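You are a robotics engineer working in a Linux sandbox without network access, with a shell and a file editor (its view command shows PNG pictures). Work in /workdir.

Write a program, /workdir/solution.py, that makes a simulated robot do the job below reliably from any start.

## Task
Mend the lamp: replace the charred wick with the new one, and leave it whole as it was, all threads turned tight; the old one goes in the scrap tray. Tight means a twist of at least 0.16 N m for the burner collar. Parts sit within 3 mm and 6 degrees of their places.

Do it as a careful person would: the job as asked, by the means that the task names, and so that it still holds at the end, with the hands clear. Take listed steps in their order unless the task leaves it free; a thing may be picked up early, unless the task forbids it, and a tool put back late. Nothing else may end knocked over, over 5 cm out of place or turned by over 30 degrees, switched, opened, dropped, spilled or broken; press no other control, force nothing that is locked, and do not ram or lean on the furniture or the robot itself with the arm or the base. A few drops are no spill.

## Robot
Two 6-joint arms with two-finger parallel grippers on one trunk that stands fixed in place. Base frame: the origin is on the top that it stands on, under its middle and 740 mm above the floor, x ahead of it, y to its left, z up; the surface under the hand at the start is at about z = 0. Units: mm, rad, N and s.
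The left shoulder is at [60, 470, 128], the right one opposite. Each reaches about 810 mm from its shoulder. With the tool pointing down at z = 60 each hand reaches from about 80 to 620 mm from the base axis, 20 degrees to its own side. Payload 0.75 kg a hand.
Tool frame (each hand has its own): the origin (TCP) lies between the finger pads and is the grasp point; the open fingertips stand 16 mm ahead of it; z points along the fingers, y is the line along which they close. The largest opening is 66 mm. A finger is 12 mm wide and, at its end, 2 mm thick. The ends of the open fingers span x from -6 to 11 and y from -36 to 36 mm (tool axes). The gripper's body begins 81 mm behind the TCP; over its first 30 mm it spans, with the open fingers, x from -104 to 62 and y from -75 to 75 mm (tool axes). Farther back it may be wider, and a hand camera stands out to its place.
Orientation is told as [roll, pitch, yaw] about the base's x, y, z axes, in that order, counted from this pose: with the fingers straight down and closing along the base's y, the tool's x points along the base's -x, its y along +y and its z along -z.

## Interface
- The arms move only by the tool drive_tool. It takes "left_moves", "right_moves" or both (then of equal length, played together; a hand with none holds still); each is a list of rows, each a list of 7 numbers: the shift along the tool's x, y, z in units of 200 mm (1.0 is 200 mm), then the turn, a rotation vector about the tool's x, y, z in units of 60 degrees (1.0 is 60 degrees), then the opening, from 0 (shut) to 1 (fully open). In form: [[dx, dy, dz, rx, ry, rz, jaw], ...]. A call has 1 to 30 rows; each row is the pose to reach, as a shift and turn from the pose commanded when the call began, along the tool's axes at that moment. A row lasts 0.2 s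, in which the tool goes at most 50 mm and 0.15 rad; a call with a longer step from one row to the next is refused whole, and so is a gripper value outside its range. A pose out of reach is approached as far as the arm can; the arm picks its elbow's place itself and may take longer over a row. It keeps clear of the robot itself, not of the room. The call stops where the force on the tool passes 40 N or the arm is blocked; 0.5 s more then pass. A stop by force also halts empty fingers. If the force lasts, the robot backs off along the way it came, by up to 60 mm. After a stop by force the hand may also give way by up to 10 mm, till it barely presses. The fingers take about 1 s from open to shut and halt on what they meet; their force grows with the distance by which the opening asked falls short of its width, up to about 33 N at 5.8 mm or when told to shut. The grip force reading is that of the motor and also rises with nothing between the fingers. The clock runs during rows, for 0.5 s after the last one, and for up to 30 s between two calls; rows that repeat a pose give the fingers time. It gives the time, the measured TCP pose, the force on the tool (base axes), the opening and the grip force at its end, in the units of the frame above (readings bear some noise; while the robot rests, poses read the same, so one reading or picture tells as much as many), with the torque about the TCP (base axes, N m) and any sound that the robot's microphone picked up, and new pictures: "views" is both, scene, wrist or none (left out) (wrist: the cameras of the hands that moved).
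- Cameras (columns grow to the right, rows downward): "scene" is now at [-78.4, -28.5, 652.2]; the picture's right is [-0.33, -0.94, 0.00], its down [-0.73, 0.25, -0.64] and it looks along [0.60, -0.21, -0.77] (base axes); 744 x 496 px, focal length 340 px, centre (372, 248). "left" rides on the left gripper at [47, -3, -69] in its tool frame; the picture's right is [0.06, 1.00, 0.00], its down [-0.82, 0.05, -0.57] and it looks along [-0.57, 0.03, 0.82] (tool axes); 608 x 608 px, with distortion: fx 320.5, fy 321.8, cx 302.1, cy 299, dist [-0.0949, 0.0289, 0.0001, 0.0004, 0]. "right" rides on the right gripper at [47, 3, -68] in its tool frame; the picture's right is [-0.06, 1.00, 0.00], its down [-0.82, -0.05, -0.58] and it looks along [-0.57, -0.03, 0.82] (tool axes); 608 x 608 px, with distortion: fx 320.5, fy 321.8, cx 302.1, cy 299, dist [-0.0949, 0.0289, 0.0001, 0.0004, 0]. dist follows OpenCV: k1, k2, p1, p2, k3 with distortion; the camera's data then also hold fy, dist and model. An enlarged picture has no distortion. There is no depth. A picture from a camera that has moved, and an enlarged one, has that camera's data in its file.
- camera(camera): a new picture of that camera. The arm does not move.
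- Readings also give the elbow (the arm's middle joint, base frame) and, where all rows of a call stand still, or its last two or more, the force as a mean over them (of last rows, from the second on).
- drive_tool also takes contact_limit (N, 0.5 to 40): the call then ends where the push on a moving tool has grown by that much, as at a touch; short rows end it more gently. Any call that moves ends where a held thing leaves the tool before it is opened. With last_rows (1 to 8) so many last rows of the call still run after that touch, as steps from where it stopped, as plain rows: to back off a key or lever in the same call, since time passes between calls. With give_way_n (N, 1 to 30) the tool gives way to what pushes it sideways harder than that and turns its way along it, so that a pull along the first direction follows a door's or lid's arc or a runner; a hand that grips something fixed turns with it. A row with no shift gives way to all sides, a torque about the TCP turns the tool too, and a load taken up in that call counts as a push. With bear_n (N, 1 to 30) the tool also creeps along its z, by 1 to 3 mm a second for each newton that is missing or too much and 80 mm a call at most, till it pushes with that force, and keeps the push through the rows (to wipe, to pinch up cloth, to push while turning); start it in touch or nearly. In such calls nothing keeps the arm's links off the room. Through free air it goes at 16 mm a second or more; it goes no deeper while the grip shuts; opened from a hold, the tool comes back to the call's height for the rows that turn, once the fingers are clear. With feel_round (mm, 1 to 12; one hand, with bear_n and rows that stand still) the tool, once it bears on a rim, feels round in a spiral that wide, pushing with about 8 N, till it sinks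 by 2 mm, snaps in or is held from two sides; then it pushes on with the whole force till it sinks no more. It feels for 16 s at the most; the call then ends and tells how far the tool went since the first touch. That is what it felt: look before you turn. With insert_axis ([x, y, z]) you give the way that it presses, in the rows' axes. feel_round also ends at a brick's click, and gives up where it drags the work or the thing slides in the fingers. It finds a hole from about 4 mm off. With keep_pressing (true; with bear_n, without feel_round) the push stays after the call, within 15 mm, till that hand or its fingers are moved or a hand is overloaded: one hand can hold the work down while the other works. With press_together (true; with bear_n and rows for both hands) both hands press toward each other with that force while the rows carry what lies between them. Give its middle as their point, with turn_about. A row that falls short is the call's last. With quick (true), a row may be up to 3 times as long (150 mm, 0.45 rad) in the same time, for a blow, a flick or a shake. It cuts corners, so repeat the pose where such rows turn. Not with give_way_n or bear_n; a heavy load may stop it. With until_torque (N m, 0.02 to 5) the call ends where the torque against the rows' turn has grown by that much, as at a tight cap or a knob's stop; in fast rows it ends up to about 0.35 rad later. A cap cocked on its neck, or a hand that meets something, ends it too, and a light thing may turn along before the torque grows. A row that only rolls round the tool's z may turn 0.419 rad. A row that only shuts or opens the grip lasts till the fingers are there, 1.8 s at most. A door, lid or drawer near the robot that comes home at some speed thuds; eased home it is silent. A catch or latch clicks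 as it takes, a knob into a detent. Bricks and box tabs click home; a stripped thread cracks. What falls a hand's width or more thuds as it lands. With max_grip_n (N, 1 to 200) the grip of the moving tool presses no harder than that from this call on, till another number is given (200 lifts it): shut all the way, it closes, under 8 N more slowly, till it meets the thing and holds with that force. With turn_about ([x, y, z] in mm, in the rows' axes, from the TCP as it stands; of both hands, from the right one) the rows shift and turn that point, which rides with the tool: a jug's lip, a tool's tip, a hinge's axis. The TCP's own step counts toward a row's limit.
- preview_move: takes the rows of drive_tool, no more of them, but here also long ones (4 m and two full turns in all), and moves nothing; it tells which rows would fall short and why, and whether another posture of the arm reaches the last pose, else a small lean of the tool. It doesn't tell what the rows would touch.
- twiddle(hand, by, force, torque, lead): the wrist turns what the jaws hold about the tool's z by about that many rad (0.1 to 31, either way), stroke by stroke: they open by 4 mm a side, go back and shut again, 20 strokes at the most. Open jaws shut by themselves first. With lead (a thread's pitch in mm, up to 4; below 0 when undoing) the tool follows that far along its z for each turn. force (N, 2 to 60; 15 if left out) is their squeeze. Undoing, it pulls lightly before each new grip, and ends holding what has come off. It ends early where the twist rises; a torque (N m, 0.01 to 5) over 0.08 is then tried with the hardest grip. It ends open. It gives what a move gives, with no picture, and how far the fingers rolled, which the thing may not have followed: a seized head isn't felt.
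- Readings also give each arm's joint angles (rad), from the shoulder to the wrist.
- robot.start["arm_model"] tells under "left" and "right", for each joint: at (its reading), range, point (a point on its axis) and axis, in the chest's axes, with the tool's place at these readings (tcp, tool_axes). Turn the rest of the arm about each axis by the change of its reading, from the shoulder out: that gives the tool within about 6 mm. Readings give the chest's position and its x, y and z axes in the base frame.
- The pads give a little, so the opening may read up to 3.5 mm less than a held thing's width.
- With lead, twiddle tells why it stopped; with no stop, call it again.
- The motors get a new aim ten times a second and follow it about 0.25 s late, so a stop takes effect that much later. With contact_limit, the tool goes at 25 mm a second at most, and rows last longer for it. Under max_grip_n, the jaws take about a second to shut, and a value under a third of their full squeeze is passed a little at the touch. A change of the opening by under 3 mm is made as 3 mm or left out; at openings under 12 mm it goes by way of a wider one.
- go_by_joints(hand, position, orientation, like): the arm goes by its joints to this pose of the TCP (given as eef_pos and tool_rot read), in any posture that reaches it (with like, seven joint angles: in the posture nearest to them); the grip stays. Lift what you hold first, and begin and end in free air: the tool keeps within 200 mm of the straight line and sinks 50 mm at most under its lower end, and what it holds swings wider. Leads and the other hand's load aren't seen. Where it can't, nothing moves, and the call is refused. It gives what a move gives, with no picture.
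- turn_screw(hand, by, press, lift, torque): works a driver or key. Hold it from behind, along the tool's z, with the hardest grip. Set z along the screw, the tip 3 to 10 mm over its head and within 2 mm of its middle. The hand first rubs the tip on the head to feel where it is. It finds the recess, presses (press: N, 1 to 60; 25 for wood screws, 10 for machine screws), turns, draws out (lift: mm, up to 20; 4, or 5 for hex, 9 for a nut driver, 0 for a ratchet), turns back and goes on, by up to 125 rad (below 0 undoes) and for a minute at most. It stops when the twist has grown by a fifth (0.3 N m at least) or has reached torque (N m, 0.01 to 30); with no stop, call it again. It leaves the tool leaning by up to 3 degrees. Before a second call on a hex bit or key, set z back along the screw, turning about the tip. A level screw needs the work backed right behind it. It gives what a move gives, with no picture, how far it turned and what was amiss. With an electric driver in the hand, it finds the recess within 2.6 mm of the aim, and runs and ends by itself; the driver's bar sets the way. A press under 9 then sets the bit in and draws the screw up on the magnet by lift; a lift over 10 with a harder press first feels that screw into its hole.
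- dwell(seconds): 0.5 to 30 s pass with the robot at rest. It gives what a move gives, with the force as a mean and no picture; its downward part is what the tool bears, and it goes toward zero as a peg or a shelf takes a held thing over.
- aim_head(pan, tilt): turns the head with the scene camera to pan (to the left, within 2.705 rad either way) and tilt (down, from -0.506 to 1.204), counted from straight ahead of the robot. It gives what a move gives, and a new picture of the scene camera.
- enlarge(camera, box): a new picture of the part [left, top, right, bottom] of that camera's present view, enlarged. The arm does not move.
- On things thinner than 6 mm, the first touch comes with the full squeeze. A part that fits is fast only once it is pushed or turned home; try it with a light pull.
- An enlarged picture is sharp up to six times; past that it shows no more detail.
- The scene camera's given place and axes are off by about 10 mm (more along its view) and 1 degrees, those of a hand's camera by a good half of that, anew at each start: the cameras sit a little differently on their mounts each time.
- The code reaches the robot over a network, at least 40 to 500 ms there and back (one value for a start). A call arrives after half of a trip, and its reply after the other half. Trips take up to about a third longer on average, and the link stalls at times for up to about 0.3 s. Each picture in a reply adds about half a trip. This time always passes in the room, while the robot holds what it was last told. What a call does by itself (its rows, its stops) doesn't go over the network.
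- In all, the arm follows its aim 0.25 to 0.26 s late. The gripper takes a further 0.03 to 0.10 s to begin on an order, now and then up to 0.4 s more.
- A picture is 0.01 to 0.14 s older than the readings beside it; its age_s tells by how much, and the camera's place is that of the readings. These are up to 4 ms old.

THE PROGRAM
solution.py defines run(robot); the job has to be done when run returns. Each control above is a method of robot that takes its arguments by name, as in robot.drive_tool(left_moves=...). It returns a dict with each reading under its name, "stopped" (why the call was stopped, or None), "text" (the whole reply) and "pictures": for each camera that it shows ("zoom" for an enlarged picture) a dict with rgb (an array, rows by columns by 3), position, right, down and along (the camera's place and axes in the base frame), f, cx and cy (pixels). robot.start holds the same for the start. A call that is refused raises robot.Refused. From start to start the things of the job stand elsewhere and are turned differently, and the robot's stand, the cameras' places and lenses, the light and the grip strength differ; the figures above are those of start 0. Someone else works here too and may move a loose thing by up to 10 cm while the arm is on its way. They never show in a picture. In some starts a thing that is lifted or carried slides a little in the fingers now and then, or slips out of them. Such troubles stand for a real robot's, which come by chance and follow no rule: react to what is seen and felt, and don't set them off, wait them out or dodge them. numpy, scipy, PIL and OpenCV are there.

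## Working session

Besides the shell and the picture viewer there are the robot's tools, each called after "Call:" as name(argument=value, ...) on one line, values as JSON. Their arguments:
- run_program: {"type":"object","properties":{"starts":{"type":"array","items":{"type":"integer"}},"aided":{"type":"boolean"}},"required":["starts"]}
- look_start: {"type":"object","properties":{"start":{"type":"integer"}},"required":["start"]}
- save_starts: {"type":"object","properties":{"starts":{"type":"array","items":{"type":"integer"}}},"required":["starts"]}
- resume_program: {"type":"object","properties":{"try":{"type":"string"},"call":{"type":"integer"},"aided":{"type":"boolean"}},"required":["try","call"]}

Start 0 reads:
t: 0.0
left_eef_pos: [274.5, 90.1, 307.8]
left_tool_rot: [0.014, 0.007, -0.005]
left_wrist_force: [0.1, 0.4, -0.4]
left_torque: [-0.01, 0.0, -0.02]
left_grip_width: 66.0
left_finger_force: 0.0
left_joint angles: [1.058, 0.375, 0.0, 0.777, 0.0, 2.005, 1.051]
left_elbow: [141.1, 326.0, 384.9]
right_eef_pos: [265.5, -112.1, 307.9]
right_tool_rot: [-0.01, 0.011, 0.007]
right_wrist_force: [-0.1, 0.2, 0.3]
right_torque: [0.0, -0.02, 0.02]
right_grip_width: 66.0
right_finger_force: 0.1
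right_joint angles: [1.047, 0.26, 0.0, 0.955, 0.005, 1.943, 1.042]
right_elbow: [127.0, -353.0, 403.0]
chest position: [0.1, -0.0, 128.1]
chest axes: [[1.0, -0.0002, 0.0], [0.0002, 1.0, 0.0], [0.0, 0.0, 1.0]]
head pan, tilt: [-0.337, 0.876]
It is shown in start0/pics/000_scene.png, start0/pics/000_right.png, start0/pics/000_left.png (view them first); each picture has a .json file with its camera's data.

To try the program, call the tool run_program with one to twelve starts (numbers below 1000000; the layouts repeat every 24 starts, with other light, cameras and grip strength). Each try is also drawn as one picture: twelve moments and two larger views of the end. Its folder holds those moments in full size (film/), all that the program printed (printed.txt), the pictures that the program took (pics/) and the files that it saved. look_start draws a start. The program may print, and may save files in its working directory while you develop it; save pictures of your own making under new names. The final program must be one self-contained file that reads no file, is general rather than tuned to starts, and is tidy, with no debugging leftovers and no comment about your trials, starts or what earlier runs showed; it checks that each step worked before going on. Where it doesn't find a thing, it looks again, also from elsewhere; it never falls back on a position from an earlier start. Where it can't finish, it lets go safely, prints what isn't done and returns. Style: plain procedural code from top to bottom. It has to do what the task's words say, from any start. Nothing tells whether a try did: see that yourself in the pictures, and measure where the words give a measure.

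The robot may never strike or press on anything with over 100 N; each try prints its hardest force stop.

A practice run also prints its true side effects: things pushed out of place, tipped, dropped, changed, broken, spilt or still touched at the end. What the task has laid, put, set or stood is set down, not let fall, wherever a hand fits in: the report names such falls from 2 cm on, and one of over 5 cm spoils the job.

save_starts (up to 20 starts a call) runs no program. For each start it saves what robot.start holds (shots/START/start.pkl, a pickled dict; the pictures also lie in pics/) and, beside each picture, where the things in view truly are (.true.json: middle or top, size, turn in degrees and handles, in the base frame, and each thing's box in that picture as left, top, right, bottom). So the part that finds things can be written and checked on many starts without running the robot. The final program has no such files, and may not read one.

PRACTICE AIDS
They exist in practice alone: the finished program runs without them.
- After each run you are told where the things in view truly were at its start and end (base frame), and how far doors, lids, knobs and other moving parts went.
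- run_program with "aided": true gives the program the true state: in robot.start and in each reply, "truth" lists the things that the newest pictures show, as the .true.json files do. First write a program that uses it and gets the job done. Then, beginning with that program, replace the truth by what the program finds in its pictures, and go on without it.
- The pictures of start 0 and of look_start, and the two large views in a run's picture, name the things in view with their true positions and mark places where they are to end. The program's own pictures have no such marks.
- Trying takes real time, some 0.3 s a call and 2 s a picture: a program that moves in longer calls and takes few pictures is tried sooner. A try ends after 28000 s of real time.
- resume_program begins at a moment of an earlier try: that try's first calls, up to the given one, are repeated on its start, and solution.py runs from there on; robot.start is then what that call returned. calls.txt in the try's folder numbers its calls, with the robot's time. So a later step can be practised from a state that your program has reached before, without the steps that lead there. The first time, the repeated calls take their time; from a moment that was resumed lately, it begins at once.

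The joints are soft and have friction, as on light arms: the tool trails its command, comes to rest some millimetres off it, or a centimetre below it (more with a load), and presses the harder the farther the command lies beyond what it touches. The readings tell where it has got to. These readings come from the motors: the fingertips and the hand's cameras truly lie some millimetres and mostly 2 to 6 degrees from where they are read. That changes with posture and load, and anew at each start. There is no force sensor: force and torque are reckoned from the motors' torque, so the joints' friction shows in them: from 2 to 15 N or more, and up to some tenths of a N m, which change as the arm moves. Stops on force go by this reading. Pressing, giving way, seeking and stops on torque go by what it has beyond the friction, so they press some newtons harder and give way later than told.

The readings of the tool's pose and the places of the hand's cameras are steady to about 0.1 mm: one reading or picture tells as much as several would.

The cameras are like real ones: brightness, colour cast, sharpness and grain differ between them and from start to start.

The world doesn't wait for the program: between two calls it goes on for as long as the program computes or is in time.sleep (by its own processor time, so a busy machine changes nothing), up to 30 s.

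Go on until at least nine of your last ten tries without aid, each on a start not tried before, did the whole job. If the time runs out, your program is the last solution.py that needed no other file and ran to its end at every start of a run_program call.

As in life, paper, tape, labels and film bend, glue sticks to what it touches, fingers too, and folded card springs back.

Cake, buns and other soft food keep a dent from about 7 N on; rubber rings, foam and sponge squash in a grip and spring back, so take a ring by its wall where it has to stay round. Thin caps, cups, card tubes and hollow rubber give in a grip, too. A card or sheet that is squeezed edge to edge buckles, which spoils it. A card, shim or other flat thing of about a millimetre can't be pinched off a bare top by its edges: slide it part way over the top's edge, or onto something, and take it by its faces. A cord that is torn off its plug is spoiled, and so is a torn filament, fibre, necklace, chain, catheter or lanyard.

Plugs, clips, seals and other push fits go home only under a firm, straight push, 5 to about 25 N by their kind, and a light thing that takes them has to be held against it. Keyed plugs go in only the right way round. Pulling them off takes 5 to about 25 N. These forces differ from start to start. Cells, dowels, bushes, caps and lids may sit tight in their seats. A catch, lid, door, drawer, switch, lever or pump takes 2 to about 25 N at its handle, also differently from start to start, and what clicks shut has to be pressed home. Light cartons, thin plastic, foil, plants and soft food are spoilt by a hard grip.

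```bash
cd /workdir; ls -laR . | head -50; cat start0/pics/*.json; nproc; free -g; python3 -c "import cv2, numpy, scipy; print(cv2.__version__, numpy.__version__, scipy.__version__)"; pip list 2>/dev/null
```

```text
.:
total 16
drwxr-xr-x  4 agent agent 4096 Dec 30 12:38 .
drwxr-xr-x 22 root  root  4096 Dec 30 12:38 ..
drwxr-xr-x  2 agent agent 4096 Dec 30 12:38 pics
drwxr-xr-x  3 agent agent 4096 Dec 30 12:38 start0

./pics:
total 8
drwxr-xr-x 2 agent agent 4096 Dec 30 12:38 .
drwxr-xr-x 4 agent agent 4096 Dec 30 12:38 ..

./start0:
total 12
drwxr-xr-x 3 agent agent 4096 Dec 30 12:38 .
drwxr-xr-x 4 agent agent 4096 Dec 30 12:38 ..
drwxr-xr-x 2 agent agent 4096 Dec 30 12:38 pics

./start0/pics:
total 1540
drwxr-xr-x 2 agent agent   4096 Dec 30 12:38 .
drwxr-xr-x 3 agent agent   4096 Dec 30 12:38 ..
-rw-r--r-- 1 agent agent    271 Jan  1  1970 000_left.json
-rw-r--r-- 1 agent agent 530344 Jan  1  1970 000_left.png
-rw-r--r-- 1 agent agent    273 Jan  1  1970 000_right.json
-rw-r--r-- 1 agent agent 444321 Jan  1  1970 000_right.png
-rw-r--r-- 1 agent agent    196 Jan  1  1970 000_scene.json
-rw-r--r-- 1 agent agent 576804 Jan  1  1970 000_scene.png
{"position": [228.3, 86.3, 376.3], "right": [-0.053, 0.9985, 0.0139], "down": [0.8216, 0.0357, 0.5689], "along": [0.5676, 0.0415, -0.8223], "f": 320.5, "cx": 302.1, "cy": 299.0, "fy": 321.8, "dist": [-0.0949, 0.0289, 0.0001, 0.0004, 0], "model": "radial", "age_s": 0.092}{"position": [219.5, -108.5, 376.6], "right": [0.0547, 0.9984, -0.0109], "down": [0.823, -0.0389, 0.5666], "along": [0.5653, -0.04, -0.8239], "f": 320.5, "cx": 302.1, "cy": 299.0, "fy": 321.8, "dist": [-0.0949, 0.0289, 0.0001, 0.0004, 0], "model": "radial", "age_s": 0.084}{"position": [-78.4, -28.5, 652.2], "right": [-0.3303, -0.9439, 0.0], "down": [-0.7255, 0.2539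, -0.6397], "along": [0.6038, -0.2113, -0.7686], "f": 340.1, "cx": 372.0, "cy": 248.0, "age_s": 0.096}2
               total        used        free      shared  buff/cache   available
Mem:               3           0           3           0           0           3
Swap:              0           0           0
4.12.0 2.3.5 1.16.1
```

View /workdir/start0/pics/000_scene.png

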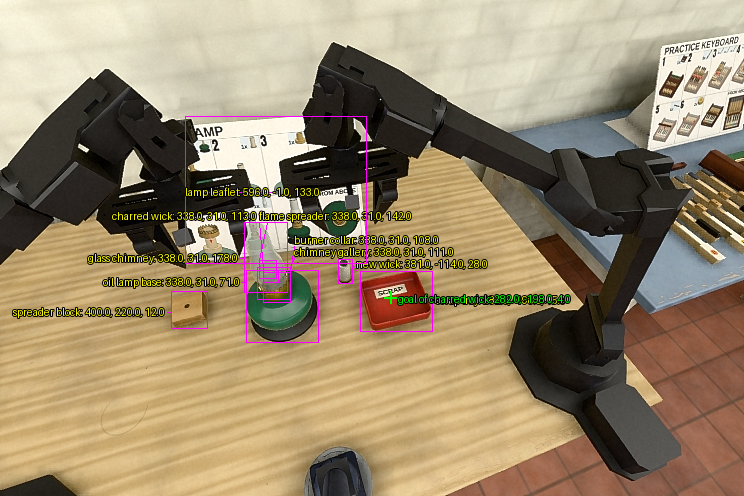

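View /workdir/start0/pics/000_right.png

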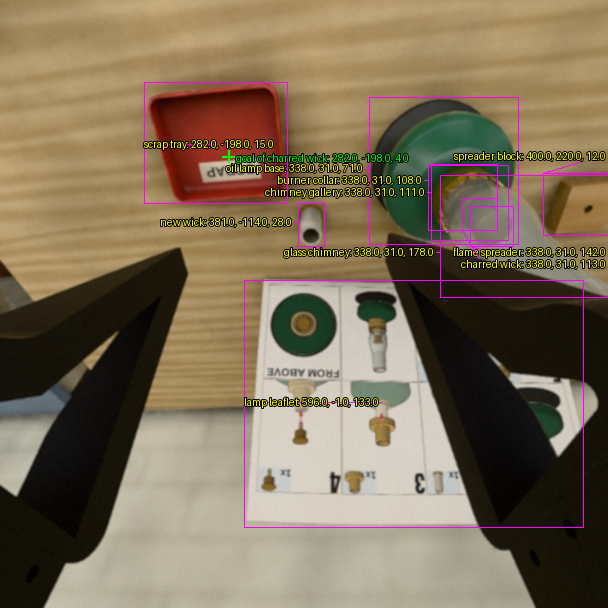

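View /workdir/start0/pics/000_left.png

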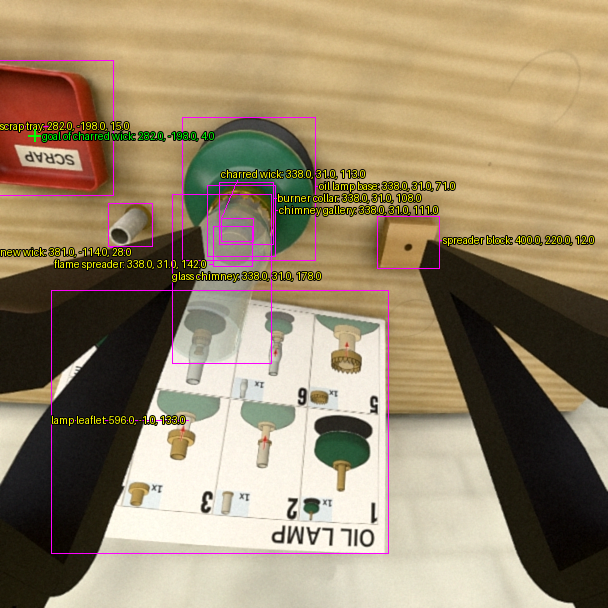

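Call:
save_starts(starts=[0,1,2,3,4,5,6,7,8,9,10,11])

```text
shots/0: start.pkl, pics/000_scene.true.json, pics/000_right.true.json, pics/000_left.true.json
shots/1: start.pkl, pics/000_scene.true.json, pics/000_right.true.json, pics/000_left.true.json
shots/2: start.pkl, pics/000_scene.true.json, pics/000_right.true.json, pics/000_left.true.json
shots/3: start.pkl, pics/000_scene.true.json, pics/000_right.true.json, pics/000_left.true.json
shots/4: start.pkl, pics/000_scene.true.json, pics/000_right.true.json, pics/000_left.true.json
shots/5: start.pkl, pics/000_scene.true.json, pics/000_right.true.json, pics/000_left.true.json
shots/6: start.pkl, pics/000_scene.true.json, pics/000_right.true.json, pics/000_left.true.json
shots/7: start.pkl, pics/000_scene.true.json, pics/000_right.true.json, pics/000_left.true.json
shots/8: start.pkl, pics/000_scene.true.json, pics/000_right.true.json, pics/000_left.true.json
shots/9: start.pkl, pics/000_scene.true.json, pics/000_right.true.json, pics/000_left.true.json
shots/10: start.pkl, pics/000_scene.true.json, pics/000_right.true.json, pics/000_left.true.json
shots/11: start.pkl, pics/000_scene.true.json, pics/000_right.true.json, pics/000_left.true.json
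```

```bash
cd /workdir; ls -R . | head -80
```

```text
.:
pics
shots
start0

./pics:

./shots:
0
1
10
11
2
3
4
5
6
7
8
9

./shots/0:
pics
start.pkl

./shots/0/pics:
000_left.json
000_left.png
000_left.true.json
000_right.json
000_right.png
000_right.true.json
000_scene.json
000_scene.png
000_scene.true.json

./shots/1:
pics
start.pkl

./shots/1/pics:
000_left.json
000_left.png
000_left.true.json
000_right.json
000_right.png
000_right.true.json
000_scene.json
000_scene.png
000_scene.true.json

./shots/10:
pics
start.pkl

./shots/10/pics:
000_left.json
000_left.png
000_left.true.json
000_right.json
000_right.png
000_right.true.json
000_scene.json
000_scene.png
000_scene.true.json

./shots/11:
pics
start.pkl

./shots/11/pics:
000_left.json
000_left.png
000_left.true.json
000_right.json
000_right.png
000_right.true.json
000_scene.json
000_scene.png
000_scene.true.json
```

```bash
cd /workdir; cat shots/0/pics/000_scene.true.json; echo; python3 -c "
import pickle, numpy as np
d=pickle.load(open('shots/0/start.pkl','rb'))
for k,v in d.items():
    if k=='pictures':
        for c,p in v.items(): print(c,{a:(b.shape if a=='rgb' else b) for a,b in p.items()})
    else: print(k,':',v)
"
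```

```text
{"time_s": 0.0, "things": [{"name": "oil lamp base", "centre": [338.0, 31.0, 71.0], "size": [140.0, 140.0, 141.0], "yaw": -83.0, "tilt": 0, "foot_top_z": [0.0, 141.0], "box": [246, 270, 318, 342]}, {"name": "new wick", "centre": [381.0, -114.0, 28.0], "size": [32.0, 30.0, 55.0], "yaw": 149.0, "tilt": 0, "foot_top_z": [0.0, 55.0], "box": [338, 259, 352, 283]}, {"name": "flame spreader", "centre": [338.0, 31.0, 142.0], "size": [29.0, 29.0, 37.0], "yaw": -83.0, "tilt": 0, "foot_top_z": [123.0, 160.0], "box": [259, 260, 276, 278]}, {"name": "chimney gallery", "centre": [338.0, 31.0, 111.0], "size": [58.0, 58.0, 24.0], "yaw": -84.0, "tilt": 0, "foot_top_z": [99.0, 123.0], "box": [257, 267, 290, 299]}, {"name": "glass chimney", "centre": [338.0, 31.0, 178.0], "size": [58.0, 58.0, 150.0], "yaw": -84.0, "tilt": 0, "foot_top_z": [103.0, 253.0], "box": [244, 222, 287, 292]}, {"name": "burner collar", "centre": [338.0, 31.0, 108.0], "size": [54.0, 54.0, 46.0], "yaw": -83.0, "tilt": 0, "foot_top_z": [85.0, 131.0], "box": [263, 272, 290, 302]}, {"name": "charred wick", "centre": [338.0, 31.0, 113.0], "size": [32.0, 30.0, 55.0], "yaw": -83.0, "tilt": 0, "foot_top_z": [85.0, 140.0], "box": [263, 270, 278, 282]}, {"name": "scrap tray", "top": [282.0, -198.0, 4.0], "size": [116.0, 96.0], "yaw": -94.0}, {"name": "scrap tray", "centre": [282.0, -198.0, 15.0], "size": [130.0, 110.0, 30.0], "yaw": -94.0, "tilt": 0, "foot_top_z": [0.0, 30.0], "box": [360, 271, 432, 331]}, {"name": "spreader block", "centre": [400.0, 220.0, 12.0], "size": [60.0, 60.0, 24.0], "yaw": -90.0, "tilt": 0, "foot_top_z": [0.0, 24.0], "box": [171, 291, 207, 328]}, {"name": "lamp leaflet", "centre": [596.0, -1.0, 133.0], "size": [420.0, 193.0, 265.0], "yaw": -99.0, "tilt": 0, "foot_top_z": [0.0, 265.0], "box":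 [185, 116, 366, 263]}]}
stopped : None
text : t: 0.0
left_eef_pos: [274.5, 90.1, 307.8]
left_tool_rot: [0.014, 0.007, -0.005]
left_wrist_force: [0.1, 0.4, -0.4]
left_torque: [-0.01, 0.0, -0.02]
left_grip_width: 66.0
left_finger_force: 0.0
left_joint angles: [1.058, 0.375, 0.0, 0.777, 0.0, 2.005, 1.051]
left_elbow: [141.1, 326.0, 384.9]
right_eef_pos: [265.5, -112.1, 307.9]
right_tool_rot: [-0.01, 0.011, 0.007]
right_wrist_force: [-0.1, 0.2, 0.3]
right_torque: [0.0, -0.02, 0.02]
right_grip_width: 66.0
right_finger_force: 0.1
right_joint angles: [1.047, 0.26, 0.0, 0.955, 0.005, 1.943, 1.042]
right_elbow: [127.0, -353.0, 403.0]
chest position: [0.1, -0.0, 128.1]
chest axes: [[1.0, -0.0002, 0.0], [0.0002, 1.0, 0.0], [0.0, 0.0, 1.0]]
head pan, tilt: [-0.337, 0.876]
t : 0.0
left_eef_pos : [274.5, 90.1, 307.8]
left_tool_rot : [0.014, 0.007, -0.005]
left_wrist_force : [0.1, 0.4, -0.4]
left_torque : [-0.01, 0.0, -0.02]
left_grip_width : 66.0
left_finger_force : 0.0
left_joint angles : [1.058, 0.375, 0.0, 0.777, 0.0, 2.005, 1.051]
left_elbow : [141.1, 326.0, 384.9]
right_eef_pos : [265.5, -112.1, 307.9]
right_tool_rot : [-0.01, 0.011, 0.007]
right_wrist_force : [-0.1, 0.2, 0.3]
right_torque : [0.0, -0.02, 0.02]
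right_grip_width : 66.0
right_finger_force : 0.1
right_joint angles : [1.047, 0.26, 0.0, 0.955, 0.005, 1.943, 1.042]
right_elbow : [127.0, -353.0, 403.0]
chest position : [0.1, -0.0, 128.1]
chest axes : [[1.0, -0.0002, 0.0], [0.0002, 1.0, 0.0], [0.0, 0.0, 1.0]]
head pan, tilt : [-0.337, 0.876]
scene {'position': array([-78.4, -28.5, 652.2]), 'right': array([-0.3303, -0.9439,  0.    ]), 'down': array([-0.7255,  0.2539, -0.6397]), 'along': array([ 0.6038, -0.2113, -0.7686]), 'f': 340.1, 'cx': 372.0, 'cy': 248.0, 'age_s': 0.096, 'rgb': (496, 744, 3)}
right {'position': array([ 219.5, -108.5,  376.6]), 'right': array([ 0.0547,  0.9984, -0.0109]), 'down': array([ 0.823 , -0.0389,  0.5666]), 'along': array([ 0.5653, -0.04  , -0.8239]), 'f': 320.5, 'cx': 302.1, 'cy': 299.0, 'fy': 321.8, 'dist': array([-0.0949,  0.0289,  0.0001,  0.0004,  0.    ]), 'model': 'radial', 'age_s': 0.084, 'rgb': (608, 608, 3)}
left {'position': array([228.3,  86.3, 376.3]), 'right': array([-0.053 ,  0.9985,  0.0139]), 'down': array([0.8216, 0.0357, 0.5689]), 'along': array([ 0.5676,  0.0415, -0.8223]), 'f': 320.5, 'cx': 302.1, 'cy': 299.0, 'fy': 321.8, 'dist': array([-0.0949,  0.0289,  0.0001,  0.0004,  0.    ]), 'model': 'radial', 'age_s': 0.092, 'rgb': (608, 608, 3)}
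arm_model : {'left': {'at': [1.05697, 0.37455, 0.0, 0.7772, 0.00052, 2.00573, 1.05104], 'range': [[-3.05433, 3.05433], [-1.81514, 1.22173], [0.0, 0.0], [0.03491, 3.10669], [-3.05433, 3.05433], [-1.8326, 2.19911], [-3.05433, 3.05433]], 'point': [[60.0, 470.0, -48.0], [60.0, 470.0, 0.0], [60.0, 470.0, 0.0], [141.2, 326.2, 257.5], [231.0, 167.1, 338.8], [275.9, 87.5, 379.5], [275.0, 88.9, 274.8]], 'axis': [[0.0, 0.0, -1.0], [0.8708, 0.4916, 0.0], [0.0, 0.0, 0.0], [0.8708, 0.4916, 0.0], [-0.449, 0.7955, -0.4069], [0.8709, 0.4914, -0.0004], [0.0082, -0.0136, 0.9999]], 'slides': [False, False, False, False, False, False, False], 'tcp': [274.3, 90.2, 179.8], 'tool_axes': [[-1.0, 0.0052, 0.0075], [0.0053, 0.9999, 0.0135], [-0.0074, 0.0136, -0.9999]]}, 'right': {'at': [1.04772, 0.25953, 0.0, 0.954, 0.00454, 1.94238, 1.04214], 'range': [[-3.05433, 3.05433], [-1.81514, 1.22173], [0.0, 0.0], [0.03491, 3.10669], [-3.05433, 3.05433], [-1.8326, 2.19911], [-3.05433, 3.05433]], 'point': [[60.0, -470.0, -48.0], [60.0, -470.0, 0.0], [60.0, -470.0, 0.0], [127.2, -353.5, 274.7], [220.8, -191.1, 344.7], [267.6, -110.0, 379.6], [266.5, -111.0, 274.9]], 'axis': [[0.0, 0.0, 1.0], [-0.8663, 0.4995, 0.0], [0.0, 0.0, 0.0], [-0.8663, 0.4995, 0.0], [0.4679, 0.8116, 0.3497], [-0.8671, 0.4981, 0.0042], [-0.0107, -0.0102, -0.9999]], 'slides': [False, False, False, False, False, False, False], 'tcp': [265.5, -112.0, 179.9], 'tool_axes': [[-0.9999, -0.0064, 0.01], [-0.0065, 0.9999, -0.0102], [-0.0099, -0.0102, -0.9999]]}}
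```

Call:
save_starts(starts=[12,13,14,15,16,17,18,19,20,21,22,23])

```text
shots/12: start.pkl, pics/000_scene.true.json, pics/000_right.true.json, pics/000_left.true.json
shots/13: start.pkl, pics/000_scene.true.json, pics/000_right.true.json, pics/000_left.true.json
shots/14: start.pkl, pics/000_scene.true.json, pics/000_right.true.json, pics/000_left.true.json
shots/15: start.pkl, pics/000_scene.true.json, pics/000_right.true.json, pics/000_left.true.json
shots/16: start.pkl, pics/000_scene.true.json, pics/000_right.true.json, pics/000_left.true.json
shots/17: start.pkl, pics/000_scene.true.json, pics/000_right.true.json, pics/000_left.true.json
shots/18: start.pkl, pics/000_scene.true.json, pics/000_right.true.json, pics/000_left.true.json
shots/19: start.pkl, pics/000_scene.true.json, pics/000_right.true.json, pics/000_left.true.json
shots/20: start.pkl, pics/000_scene.true.json, pics/000_right.true.json, pics/000_left.true.json
shots/21: start.pkl, pics/000_scene.true.json, pics/000_right.true.json, pics/000_left.true.json
shots/22: start.pkl, pics/000_scene.true.json, pics/000_right.true.json, pics/000_left.true.json
shots/23: start.pkl, pics/000_scene.true.json, pics/000_right.true.json, pics/000_left.true.json
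```

```bash
cd /workdir; mkdir -p tools view; cat > tools/lay.py <<'E'
import json, pickle, numpy as np
for s in range(24):
    th={}
    for c in ('scene','left','right'):
        for t in json.load(open(f'shots/{s}/pics/000_{c}.true.json'))['things']:
            if 'centre' in t: th[t['name']]=t
    d=pickle.load(open(f'shots/{s}/start.pkl','rb'))
    print(s, d['left_eef_pos'], d['right_eef_pos'], d['head pan, tilt'], d['chest position'], d['pictures']['scene']['position'])
    for n,t in th.items():
        print('    ',n,t['centre'],t['size'],t['yaw'],t['foot_top_z'])
E
python3 tools/lay.py | head -150
python3 -c "
from PIL import Image
for k in range(4):
    W=Image.new('RGB',(744*2,496*3))
    for i in range(6):
        W.paste(Image.open(f'shots/{k*6+i}/pics/000_scene.png'),((i%2)*744,(i//2)*496))
    W.save(f'view/scenes{k}.png')
"
```

```text
0 [274.5, 90.1, 307.8] [265.5, -112.1, 307.9] [-0.337, 0.876] [0.1, -0.0, 128.1] [-78.4 -28.5 652.2]
     oil lamp base [338.0, 31.0, 71.0] [140.0, 140.0, 141.0] -83.0 [0.0, 141.0]
     new wick [381.0, -114.0, 28.0] [32.0, 30.0, 55.0] 149.0 [0.0, 55.0]
     flame spreader [338.0, 31.0, 142.0] [29.0, 29.0, 37.0] -83.0 [123.0, 160.0]
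     chimney gallery [338.0, 31.0, 111.0] [58.0, 58.0, 24.0] -84.0 [99.0, 123.0]
     glass chimney [338.0, 31.0, 178.0] [58.0, 58.0, 150.0] -84.0 [103.0, 253.0]
     burner collar [338.0, 31.0, 108.0] [54.0, 54.0, 46.0] -83.0 [85.0, 131.0]
     charred wick [338.0, 31.0, 113.0] [32.0, 30.0, 55.0] -83.0 [85.0, 140.0]
     scrap tray [282.0, -198.0, 15.0] [130.0, 110.0, 30.0] -94.0 [0.0, 30.0]
     spreader block [400.0, 220.0, 12.0] [60.0, 60.0, 24.0] -90.0 [0.0, 24.0]
     lamp leaflet [596.0, -1.0, 133.0] [420.0, 193.0, 265.0] -99.0 [0.0, 265.0]
1 [306.9, 175.6, 308.7] [277.1, -80.2, 308.0] [-0.052, 1.031] [0.1, -0.0, 128.0] [-84.7  -3.9 639.7]
     oil lamp base [238.0, 98.0, 71.0] [140.0, 140.0, 141.0] -91.0 [0.0, 141.0]
     new wick [168.0, -67.0, 28.0] [32.0, 30.0, 55.0] -29.0 [0.0, 55.0]
     flame spreader [238.0, 98.0, 142.0] [29.0, 29.0, 37.0] -91.0 [123.0, 160.0]
     chimney gallery [238.0, 98.0, 111.0] [58.0, 58.0, 24.0] -91.0 [99.0, 123.0]
     glass chimney [238.0, 98.0, 178.0] [58.0, 58.0, 150.0] -91.0 [103.0, 253.0]
     burner collar [238.0, 98.0, 108.0] [54.0, 54.0, 46.0] -91.0 [85.0, 131.0]
     charred wick [238.0, 98.0, 113.0] [32.0, 30.0, 55.0] -91.0 [85.0, 140.0]
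     spreader block [350.0, 220.0, 12.0] [60.0, 60.0, 24.0] -90.0 [0.0, 24.0]
     scrap tray [349.0, -234.0, 15.0] [130.0, 110.0, 30.0] -94.0 [0.0, 30.0]
     lamp leaflet [578.0, 92.0, 133.0] [420.0, 193.0, 265.0] -81.0 [0.0, 265.0]
2 [267.2, 110.4, 307.9] [267.2, -108.7, 308.2] [-0.098, 1.025] [0.2, 0.0, 127.9] [-84.5  -7.4 640.2]
     oil lamp base [231.0, 56.0, 71.0] [140.0, 140.0, 141.0] -87.0 [0.0, 141.0]
     new wick [254.0, -74.0, 28.0] [32.0, 30.0, 55.0] 91.0 [0.0, 55.0]
     flame spreader [231.0, 56.0, 142.0] [29.0, 29.0, 37.0] -87.0 [123.0, 160.0]
     chimney gallery [231.0, 56.0, 111.0] [58.0, 58.0, 24.0] -87.0 [99.0, 123.0]
     glass chimney [231.0, 56.0, 178.0] [58.0, 58.0, 150.0] -87.0 [103.0, 253.0]
     burner collar [231.0, 56.0, 108.0] [54.0, 54.0, 46.0] -87.0 [85.0, 131.0]
     charred wick [231.0, 56.0, 113.0] [32.0, 30.0, 55.0] -87.0 [85.0, 140.0]
     spreader block [350.0, 220.0, 12.0] [60.0, 60.0, 24.0] -90.0 [0.0, 24.0]
     scrap tray [230.0, -264.0, 15.0] [130.0, 110.0, 30.0] -115.0 [0.0, 30.0]
     lamp leaflet [617.0, -32.0, 133.0] [420.0, 193.0, 265.0] -87.0 [0.0, 265.0]
3 [287.1, 304.8, 309.1] [300.6, -469.8, 325.0] [0.239, 1.093] [0.0, 0.1, 128.1] [-91.4  16.8 635.2]
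     oil lamp base [249.0, 171.0, 71.0] [140.0, 140.0, 141.0] -119.0 [0.0, 141.0]
     new wick [436.0, 161.0, 28.0] [32.0, 30.0, 55.0] -55.0 [0.0, 55.0]
     flame spreader [249.0, 171.0, 142.0] [29.0, 29.0, 37.0] -119.0 [123.0, 160.0]
     chimney gallery [249.0, 171.0, 111.0] [58.0, 58.0, 24.0] -119.0 [99.0, 123.0]
     glass chimney [249.0, 171.0, 178.0] [58.0, 58.0, 150.0] -119.0 [103.0, 253.0]
     burner collar [249.0, 171.0, 108.0] [54.0, 54.0, 46.0] -119.0 [85.0, 131.0]
     charred wick [249.0, 171.0, 113.0] [32.0, 30.0, 55.0] -119.0 [85.0, 140.0]
     spreader block [400.0, 270.0, 12.0] [60.0, 60.0, 24.0] -90.0 [0.0, 24.0]
     scrap tray [321.0, -200.0, 15.0] [130.0, 110.0, 30.0] -105.0 [0.0, 30.0]
     lamp leaflet [631.0, 149.0, 133.0] [420.0, 193.0, 265.0] -92.0 [0.0, 265.0]
4 [269.8, 229.3, 309.0] [300.3, -470.1, 324.8] [-0.26, 0.953] [-0.1, -0.1, 128.0] [-81.5 -20.8 645.7]
     oil lamp base [319.0, 123.0, 71.0] [140.0, 140.0, 141.0] -92.0 [0.0, 141.0]
     new wick [457.0, -30.0, 28.0] [32.0, 30.0, 55.0] 14.0 [0.0, 55.0]
     flame spreader [319.0, 123.0, 142.0] [29.0, 29.0, 37.0] -92.0 [123.0, 160.0]
     chimney gallery [319.0, 123.0, 111.0] [58.0, 58.0, 24.0] -92.0 [99.0, 123.0]
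     glass chimney [319.0, 123.0, 178.0] [58.0, 58.0, 150.0] -92.0 [103.0, 253.0]
     burner collar [319.0, 123.0, 108.0] [54.0, 54.0, 46.0] -92.0 [85.0, 131.0]
     charred wick [319.0, 123.0, 113.0] [32.0, 30.0, 55.0] -92.0 [85.0, 140.0]
     spreader block [400.0, 270.0, 12.0] [60.0, 60.0, 24.0] -90.0 [0.0, 24.0]
     lamp leaflet [616.0, 230.0, 133.0] [420.0, 193.0, 265.0] -88.0 [0.0, 265.0]
     scrap tray [327.0, -202.0, 15.0] [130.0, 110.0, 30.0] -108.0 [0.0, 30.0]
5 [290.4, 201.8, 308.6] [279.2, -73.5, 307.5] [0.073, 1.014] [0.2, -0.0, 128.0] [-83.5   5.6 640.9]
     oil lamp base [333.0, 107.0, 71.0] [140.0, 140.0, 141.0] -45.0 [0.0, 141.0]
     new wick [102.0, -67.0, 28.0] [32.0, 30.0, 55.0] -57.0 [0.0, 55.0]
     flame spreader [333.0, 107.0, 142.0] [29.0, 29.0, 37.0] -45.0 [123.0, 160.0]
     chimney gallery [333.0, 107.0, 111.0] [58.0, 58.0, 24.0] -45.0 [99.0, 123.0]
     glass chimney [333.0, 107.0, 178.0] [58.0, 58.0, 150.0] -45.0 [103.0, 253.0]
     burner collar [333.0, 107.0, 108.0] [54.0, 54.0, 46.0] -45.0 [85.0, 131.0]
     charred wick [333.0, 107.0, 113.0] [32.0, 30.0, 55.0] -45.0 [85.0, 140.0]
     spreader block [350.0, 270.0, 12.0] [60.0, 60.0, 24.0] -90.0 [0.0, 24.0]
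     scrap tray [340.0, -149.0, 15.0] [130.0, 110.0, 30.0] -116.0 [0.0, 30.0]
     lamp leaflet [590.0, 96.0, 133.0] [420.0, 193.0, 265.0] -97.0 [0.0, 265.0]
6 [306.8, 175.6, 308.2] [300.8, -470.0, 325.2] [0.251, 0.899] [0.1, -0.1, 128.0] [-77.6  21.1 650.4]
     oil lamp base [318.0, 91.0, 71.0] [140.0, 140.0, 141.0] -105.0 [0.0, 141.0]
     new wick [237.0, -103.0, 28.0] [32.0, 30.0, 55.0] 163.0 [0.0, 55.0]
     flame spreader [318.0, 91.0, 142.0] [29.0, 29.0, 37.0] -105.0 [123.0, 160.0]
     chimney gallery [318.0, 91.0, 111.0] [58.0, 58.0, 24.0] -105.0 [99.0, 123.0]
     glass chimney [318.0, 91.0, 178.0] [58.0, 58.0, 150.0] -105.0 [103.0, 253.0]
     burner collar [318.0, 91.0, 108.0] [54.0, 54.0, 46.0] -105.0 [85.0, 131.0]
     charred wick [318.0, 91.0, 113.0] [32.0, 30.0, 55.0] -105.0 [85.0, 140.0]
     spreader block [400.0, 270.0, 12.0] [60.0, 60.0, 24.0] -90.0 [0.0, 24.0]
     lamp leaflet [655.0, 223.0, 133.0] [420.0, 193.0, 265.0] -87.0 [0.0, 265.0]
     scrap tray [359.0, -104.0, 15.0] [130.0, 110.0, 30.0] -125.0 [0.0, 30.0]
7 [277.5, 79.9, 307.5] [300.7, -185.1, 308.8] [0.045, 1.037] [0.1, 0.1, 128.0] [-85.1   3.3 639.2]
     oil lamp base [357.0, -43.0, 71.0] [140.0, 140.0, 141.0] -111.0 [0.0, 141.0]
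     new wick [83.0, -75.0, 28.0] [32.0, 30.0, 55.0] 112.0 [0.0, 55.0]
     flame spreader [357.0, -43.0, 142.0] [29.0, 29.0, 37.0] -111.0 [123.0, 160.0]
     chimney gallery [357.0, -43.0, 111.0] [58.0, 58.0, 24.0] -111.0 [99.0, 123.0]
     glass chimney [357.0, -43.0, 178.0] [58.0, 58.0, 150.0] -111.0 [103.0, 253.0]
     burner collar [357.0, -43.0, 108.0] [54.0, 54.0, 46.0] -111.0 [85.0, 131.0]
     charred wick [357.0, -43.0, 113.0] [32.0, 30.0, 55.0] -111.0 [85.0, 140.0]
     scrap tray [356.0, -233.0, 15.0] [130.0, 110.0, 30.0] -61.0 [0.0, 30.0]
     spreader block [350.0, 170.0, 12.0] [60.0, 60.0, 24.0] -90.0 [0.0, 24.0]
     lamp leaflet [594.0, 112.0, 133.0] [420.0, 193.0, 265.0] -96.0 [0.0, 265.0]
8 [268.8, 105.6, 307.4] [256.0, -133.0, 308.1] [-0.449, 1.197] [0.1, -0.0, 128.1] [-104.5  -26.8  628.2]
     oil lamp base [281.0, 49.0, 71.0] [140.0, 140.0, 141.0] -79.0 [0.0, 141.0]
     new wick [410.0, 48.0, 28.0] [32.0, 30.0, 55.0] -156.0 [0.0, 55.0]
     flame spreader [281.0, 49.0, 142.0] [29.0, 29.0, 37.0] -79.0 [123.0, 160.0]
     chimney gallery [281.0, 49.0, 111.0] [58.0, 58.0, 24.0] -79.0 [99.0, 123.0]
     glass chimney [281.0, 49.0, 178.0] [58.0, 58.0, 150.0] -79.0 [103.0, 253.0]
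     burner collar [281.0, 49.0, 108.0] [54.0, 54.0, 46.0] -79.0 [85.0, 131.0]
     charred wick [281.0, 49.0, 113.0] [32.0, 30.0, 55.0] -79.0 [85.0, 140.0]
     scrap tray [250.0, -229.0, 15.0] [130.0, 110.0, 30.0] -93.0 [0.0, 30.0]
     spreader block [400.0, 270.0, 12.0] [60.0, 60.0, 24.0] -90.0 [0.0, 24.0]
     lamp leaflet [613.0, 206.0, 133.0] [420.0, 193.0, 265.0] -105.0 [0.0, 265.0]
9 [291.8, 200.5, 308.2] [300.6, -470.3, 325.2] [-0.152, 0.942] [0.0, 0.1, 127.9] [-78.9 -12.4 646.7]
     oil lamp base [363.0, 78.0, 71.0] [140.0, 140.0, 141.0] -107.0 [0.0, 141.0]
     new wick [284.0, -104.0, 28.0] [32.0, 30.0, 55.0] -133.0 [0.0, 55.0]
     flame spreader [363.0, 78.0, 142.0] [29.0, 29.0, 37.0] -107.0 [123.0, 160.0]
     chimney gallery [363.0, 78.0, 111.0] [58.0, 58.0, 24.0] -107.0 [99.0, 123.0]
     glass chimney [363.0, 78.0, 178.0] [58.0, 58.0, 150.0] -107.0 [103.0, 253.0]
     burner collar [363.0, 78.0, 108.0] [54.0, 54.0, 46.0] -107.0 [85.0, 131.0]
     charred wick [363.0, 78.0, 113.0] [32.0, 30.0, 55.0] -107.0 [85.0, 140.0]
     spreader block [400.0, 270.0, 12.0] [60.0, 60.0, 24.0] -90.0 [0.0, 24.0]
     lamp leaflet [609.0, 238.0, 133.0] [420.0, 193.0, 265.0] -93.0 [0.0, 265.0]
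10 [273.1, 225.1, 308.9] [300.4, -470.0, 325.0] [0.223, 0.937] [-0.0, 0.1, 128.3] [-79.7  18.3 647. ]
     oil lamp base [373.0, 137.0, 71.0] [140.0, 140.0, 141.0] -91.0 [0.0, 141.0]
     new wick [387.0, 21.0, 28.0] [32.0, 30.0, 55.0] 48.0 [0.0, 55.0]
     flame spreader [373.0, 137.0, 142.0] [29.0, 29.0, 37.0] -91.0 [123.0, 160.0]
     chimney gallery [373.0, 137.0, 111.0] [58.0, 58.0, 24.0] -91.0 [99.0, 123.0]
     glass chimney [373.0, 137.0, 178.0] [58.0, 58.0, 150.0] -91.0 [103.0, 253.0]
     burner collar [373.0, 137.0, 108.0] [54.0, 54.0, 46.0] -91.0 [85.0, 131.0]
     charred wick [373.0, 137.0, 113.0] [32.0, 30.0, 55.0] -91.0 [85.0, 140.0]
     spreader block [400.0, 270.0, 12.0] [60.0, 60.0, 24.0] -90.0 [0.0, 24.0]
     lamp leaflet [620.0, 132.0, 133.0] [420.0, 193.0, 265.0] -89.0 [0.0, 265.0]
11 [304.9, 179.7, 308.5] [276.4, -82.9, 307.2] [-0.056, 1.023] [0.2, 0.1, 127.9] [-84.1  -4.2 640.2]
     oil lamp base [255.0, 101.0, 71.0] [140.0, 140.0, 141.0] -69.0 [0.0, 141.0]
     new wick [216.0, -132.0, 28.0] [32.0, 30.0, 55.0] 77.0 [0.0, 55.0]
     flame spreader [255.0, 101.0, 142.0] [29.0, 29.0, 37.0] -69.0 [123.0, 160.0]
     chimney gallery [255.0, 101.0, 111.0] [58.0, 58.0, 24.0] -69.0 [99.0, 123.0]
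     glass chimney [255.0, 101.0, 178.0] [58.0, 58.0, 150.0] -69.0 [103.0, 253.0]
     burner collar [255.0, 101.0, 108.0] [54.0, 54.0, 46.0] -69.0 [85.0, 131.0]
     charred wick [255.0, 101.0, 113.0] [32.0, 30.0, 55.0] -69.0 [85.0, 140.0]
     spreader block [300.0, 270.0, 12.0] [60.0, 60.0, 24.0] -90.0 [0.0, 24.0]
     lamp leaflet [539.0, 197.0, 133.0] [420.0, 193.0, 265.0] -95.0 [0.0, 265.0]
     scrap tray [396.0, -194.0, 15.0] [130.0, 110.0, 30.0] -98.0 [0.0, 30.0]
12 [309.4, 281.7, 309.0] [300.8, -469.7, 325.0] [0.073, 0.949] [-0.0, 0.1, 128.1] [-78.7   6.  646.1]
     oil lamp base [207.0, 104.0, 71.0] [140.0, 140.0, 141.0] -132.0 [0.0, 141.0]
     new wick [471.0, -29.0, 28.0] [32.0, 30.0, 55.0] -75.0 [0.0, 55.0]
     flame spreader [207.0, 104.0, 142.0] [29.0, 29.0, 37.0] -132.0 [123.0, 160.0]
     chimney gallery [207.0, 104.0, 111.0] [58.0, 58.0, 24.0] -132.0 [99.0, 123.0]
     glass chimney [207.0, 104.0, 178.0] [58.0, 58.0, 150.0] -132.0 [103.0, 253.0]
     burner collar [207.0, 104.0, 108.0] [54.0, 54.0, 46.0] -132.0 [85.0, 131.0]
     charred wick [207.0, 104.0, 113.0] [32.0, 30.0, 55.0] -132.0 [85.0, 140.0]
     spreader block [400.0, 270.0, 12.0] [60.0, 60.0, 24.0] -90.0 [0.0, 24.0]
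     lamp leaflet [627.0, 238.0, 133.0] [420.0, 193.0, 265.0] -79.0 [0.0, 265.0]
     scrap tray [332.0, -174.0, 15.0] [130.0, 110.0, 30.0] -73.0 [0.0, 30.0]
13 [255.5, 135.1, 307.9] [266.1, -109.5, 307.9] [-0.356, 0.88] [-0.1, 0.0, 127.9] [-79.1 -30.1 651.9]
     oil lamp base [331.0, 61.0, 71.0] [140.0, 140.0, 141.0] -60.0 [0.0, 141.0]
     new wick [332.0, -70.0, 28.0] [32.0, 30.0, 55.0] -104.0 [0.0, 55.0]
     flame spreader [331.0, 61.0, 142.0] [29.0, 29.0, 37.0] -60.0 [123.0, 160.0]
     chimney gallery [331.0, 61.0, 111.0] [58.0, 58.0, 24.0] -60.0 [99.0, 123.0]
     glass chimney [331.0, 61.0, 178.0] [58.0, 58.0, 150.0] -60.0 [103.0, 253.0]
     burner collar [331.0, 61.0, 108.0] [54.0, 54.0, 46.0] -60.0 [85.0, 131.0]
     charred wick [331.0, 61.0, 113.0] [32.0, 30.0, 55.0] -60.0 [85.0, 140.0]
     spreader block [400.0, 220.0, 12.0] [60.0, 60.0, 24.0] -90.0 [0.0, 24.0]
```

View /workdir/view/scenes0.png

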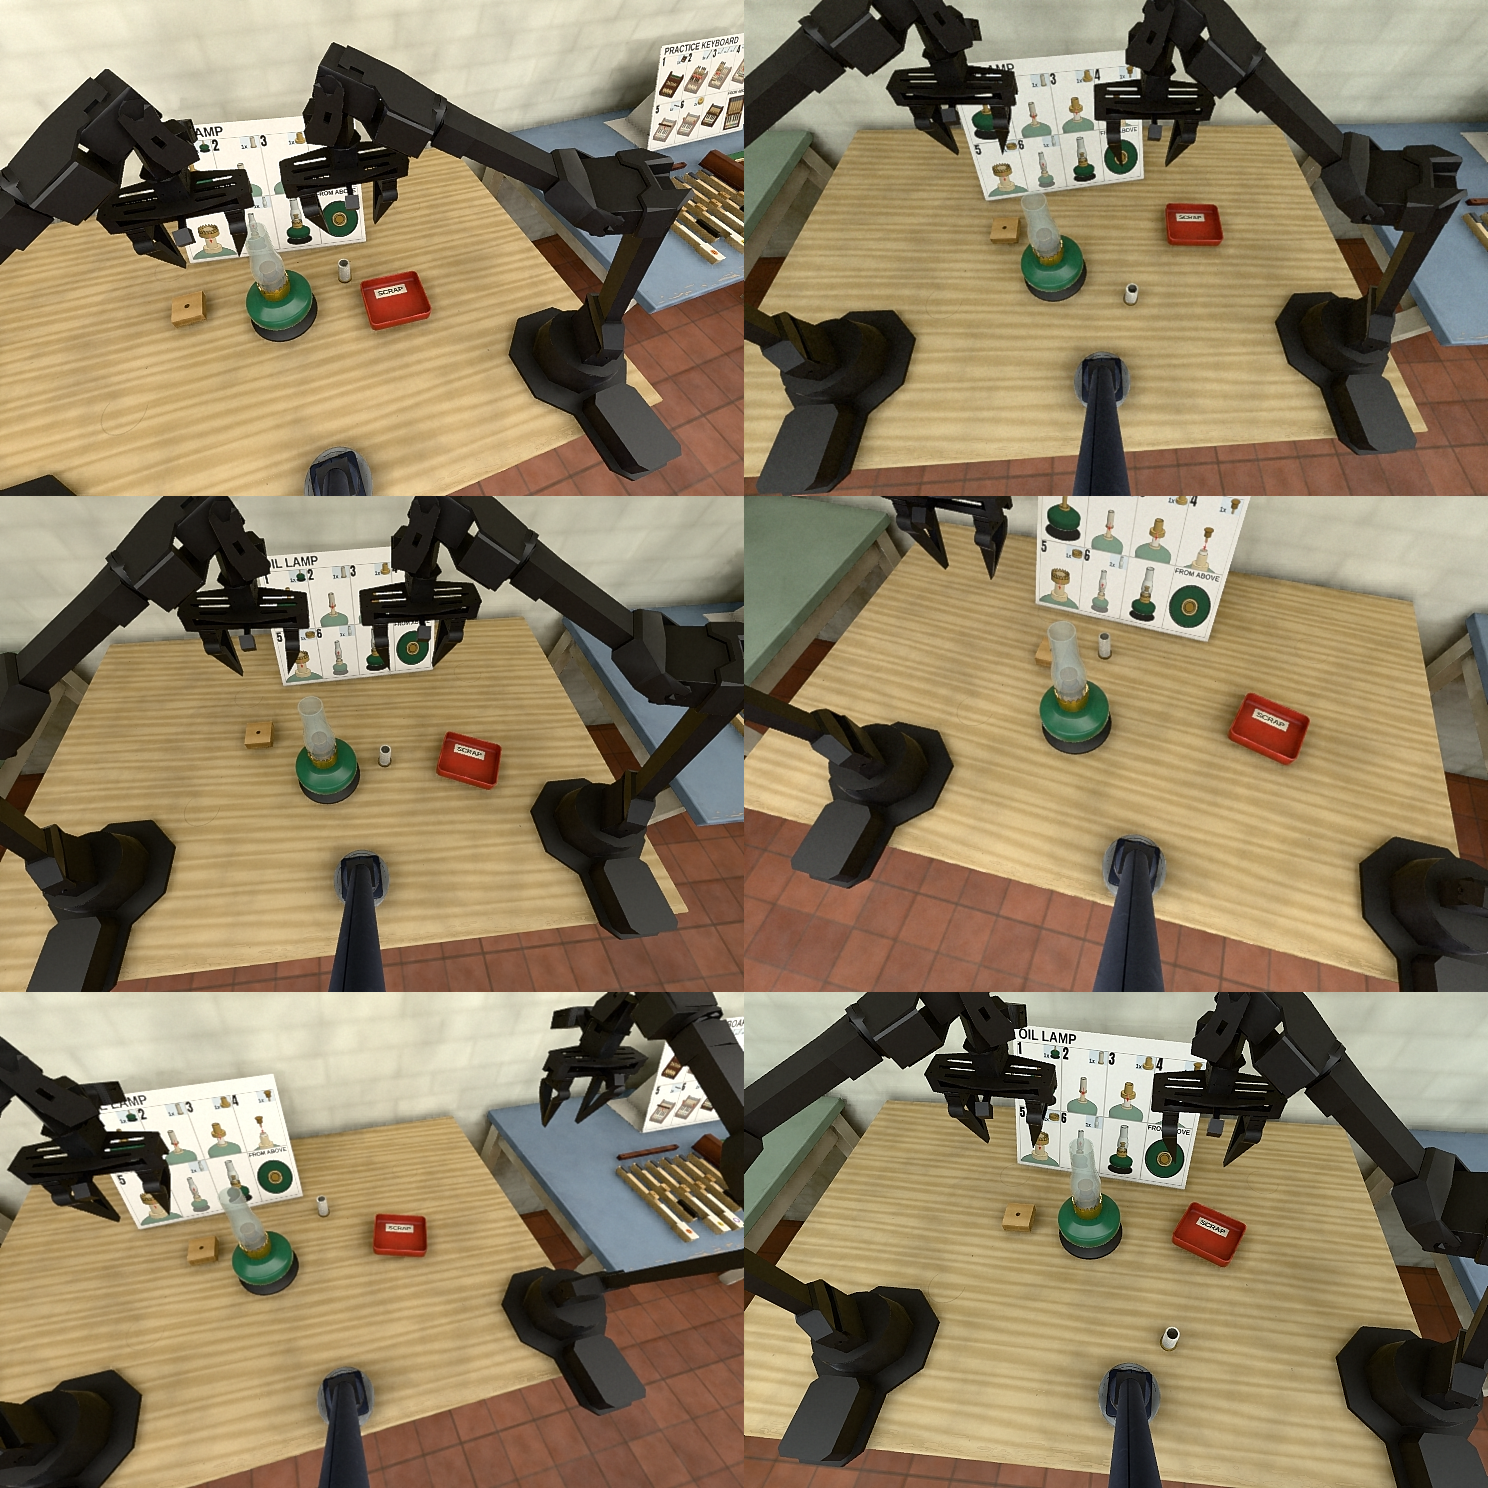

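```bash
cd /workdir; cat > tools/lay.py <<'E'
import json, pickle, numpy as np
for s in range(24):
    th={}
    for c in ('scene','left','right'):
        for t in json.load(open(f'shots/{s}/pics/000_{c}.true.json'))['things']:
            if 'centre' in t: th[t['name']]=t
    d=pickle.load(open(f'shots/{s}/start.pkl','rb'))
    f=lambda n:('%4d %4d %4d'%(th[n]['centre'][0],th[n]['centre'][1],th[n]['yaw']) if n in th else ' '*14)
    print('%2d'%s,'lamp',f('oil lamp base'),'| wick',f('new wick'),'| blk',f('spreader block'),'| tray',f('scrap tray'),'| leaf',f('lamp leaflet'),'|', np.round(d['left_eef_pos']).astype(int), np.round(d['right_eef_pos']).astype(int), [n for n in th if n not in ('oil lamp base','new wick','spreader block','scrap tray','lamp leaflet','flame spreader','chimney gallery','glass chimney','burner collar','charred wick')])
E
python3 tools/lay.py
cat > solution.py <<'E'
import numpy as np
from PIL import Image
def run(robot):
    print([m for m in dir(robot) if not m.startswith('_')])
    r=robot.enlarge(camera='scene',box=[290,0,500,150])
    print(r['text'])
    print({k:v for k,v in r['pictures']['zoom'].items() if k!='rgb'}, r['pictures']['zoom']['rgb'].shape)
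    r=robot.enlarge(camera='scene',box=[270,120,390,265])
    print({k:v for k,v in r['pictures']['zoom'].items() if k!='rgb'}, r['pictures']['zoom']['rgb'].shape)
    r=robot.aim_head(pan=0.2,tilt=0.6)
    print(r['text'])
    r=robot.enlarge(camera='scene',box=[280,140,500,330])
    print(robot.start.get('truth'))
E
```

```text
 0 lamp  338   31  -83 | wick  381 -114  149 | blk  400  220  -90 | tray  282 -198  -94 | leaf  596   -1  -99 | [274  90 308] [ 266 -112  308] []
 1 lamp  238   98  -91 | wick  168  -67  -29 | blk  350  220  -90 | tray  349 -234  -94 | leaf  578   92  -81 | [307 176 309] [277 -80 308] []
 2 lamp  231   56  -87 | wick  254  -74   91 | blk  350  220  -90 | tray  230 -264 -115 | leaf  617  -32  -87 | [267 110 308] [ 267 -109  308] []
 3 lamp  249  171 -119 | wick  436  161  -55 | blk  400  270  -90 | tray  321 -200 -105 | leaf  631  149  -92 | [287 305 309] [ 301 -470  325] []
 4 lamp  319  123  -92 | wick  457  -30   14 | blk  400  270  -90 | tray  327 -202 -108 | leaf  616  230  -88 | [270 229 309] [ 300 -470  325] []
 5 lamp  333  107  -45 | wick  102  -67  -57 | blk  350  270  -90 | tray  340 -149 -116 | leaf  590   96  -97 | [290 202 309] [279 -74 308] []
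 6 lamp  318   91 -105 | wick  237 -103  163 | blk  400  270  -90 | tray  359 -104 -125 | leaf  655  223  -87 | [307 176 308] [ 301 -470  325] []
 7 lamp  357  -43 -111 | wick   83  -75  112 | blk  350  170  -90 | tray  356 -233  -61 | leaf  594  112  -96 | [278  80 308] [ 301 -185  309] []
 8 lamp  281   49  -79 | wick  410   48 -156 | blk  400  270  -90 | tray  250 -229  -93 | leaf  613  206 -105 | [269 106 307] [ 256 -133  308] []
 9 lamp  363   78 -107 | wick  284 -104 -133 | blk  400  270  -90 | tray                | leaf  609  238  -93 | [292 200 308] [ 301 -470  325] []
10 lamp  373  137  -91 | wick  387   21   48 | blk  400  270  -90 | tray                | leaf  620  132  -89 | [273 225 309] [ 300 -470  325] []
11 lamp  255  101  -69 | wick  216 -132   77 | blk  300  270  -90 | tray  396 -194  -98 | leaf  539  197  -95 | [305 180 308] [276 -83 307] []
12 lamp  207  104 -132 | wick  471  -29  -75 | blk  400  270  -90 | tray  332 -174  -73 | leaf  627  238  -79 | [309 282 309] [ 301 -470  325] []
13 lamp  331   61  -60 | wick  332  -70 -104 | blk  400  220  -90 | tray  267 -285  -54 | leaf  604  -20  -84 | [256 135 308] [ 266 -110  308] []
14 lamp  250   40 -105 | wick  410  -79  -84 | blk  350  220  -90 | tray  243 -214  -81 | leaf  567  -10  -84 | [260 127 308] [ 262 -121  333] []
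15 lamp  362   55  -77 | wick  142   28   98 | blk  400  270  -90 | tray  287 -163   -8 | leaf  626  133  -82 | [270 103 308] [ 263 -119  308] []
16 lamp  259  101  -70 | wick  471  105   40 | blk  400  270  -90 | tray  329 -198  -81 | leaf                | [276 221 337] [279 -77 308] []
17 lamp  390  143  -93 | wick  202   30  -43 | blk  400  270  -90 | tray  284 -232 -105 | leaf  611  188  -92 | [270 230 309] [280 -72 307] []
18 lamp  413   99 -102 | wick  250  -14  173 | blk  400  270  -90 | tray  323 -216  -90 | leaf  676  102  -90 | [302 183 309] [274 -91 308] []
19 lamp  338   31  -72 | wick  149  -28  -41 | blk  400  170  -90 | tray  454 -188 -175 | leaf                | [262 122 308] [ 262 -120  308] []
20 lamp  396   78  -89 | wick  446 -122  -54 | blk  350  220  -90 | tray  193 -102   41 | leaf  600   41  -91 | [257 132 308] [282 -62 308] []
21 lamp  421  137 -109 | wick  257  102  145 | blk  400  270  -90 | tray  166  -41  -49 | leaf  643  115  -90 | [294 198 309] [ 301 -470  325] []
22 lamp  303   37  -92 | wick  100  -10   48 | blk  400  270  -90 | tray  483 -124  -75 | leaf  595  222  -83 | [261 124 308] [276 -84 308] []
23 lamp  432  144  -98 | wick  290  130  126 | blk  400  270  -90 | tray                | leaf  649  158  -83 | [279 219 309] [ 301 -470  325] []
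```

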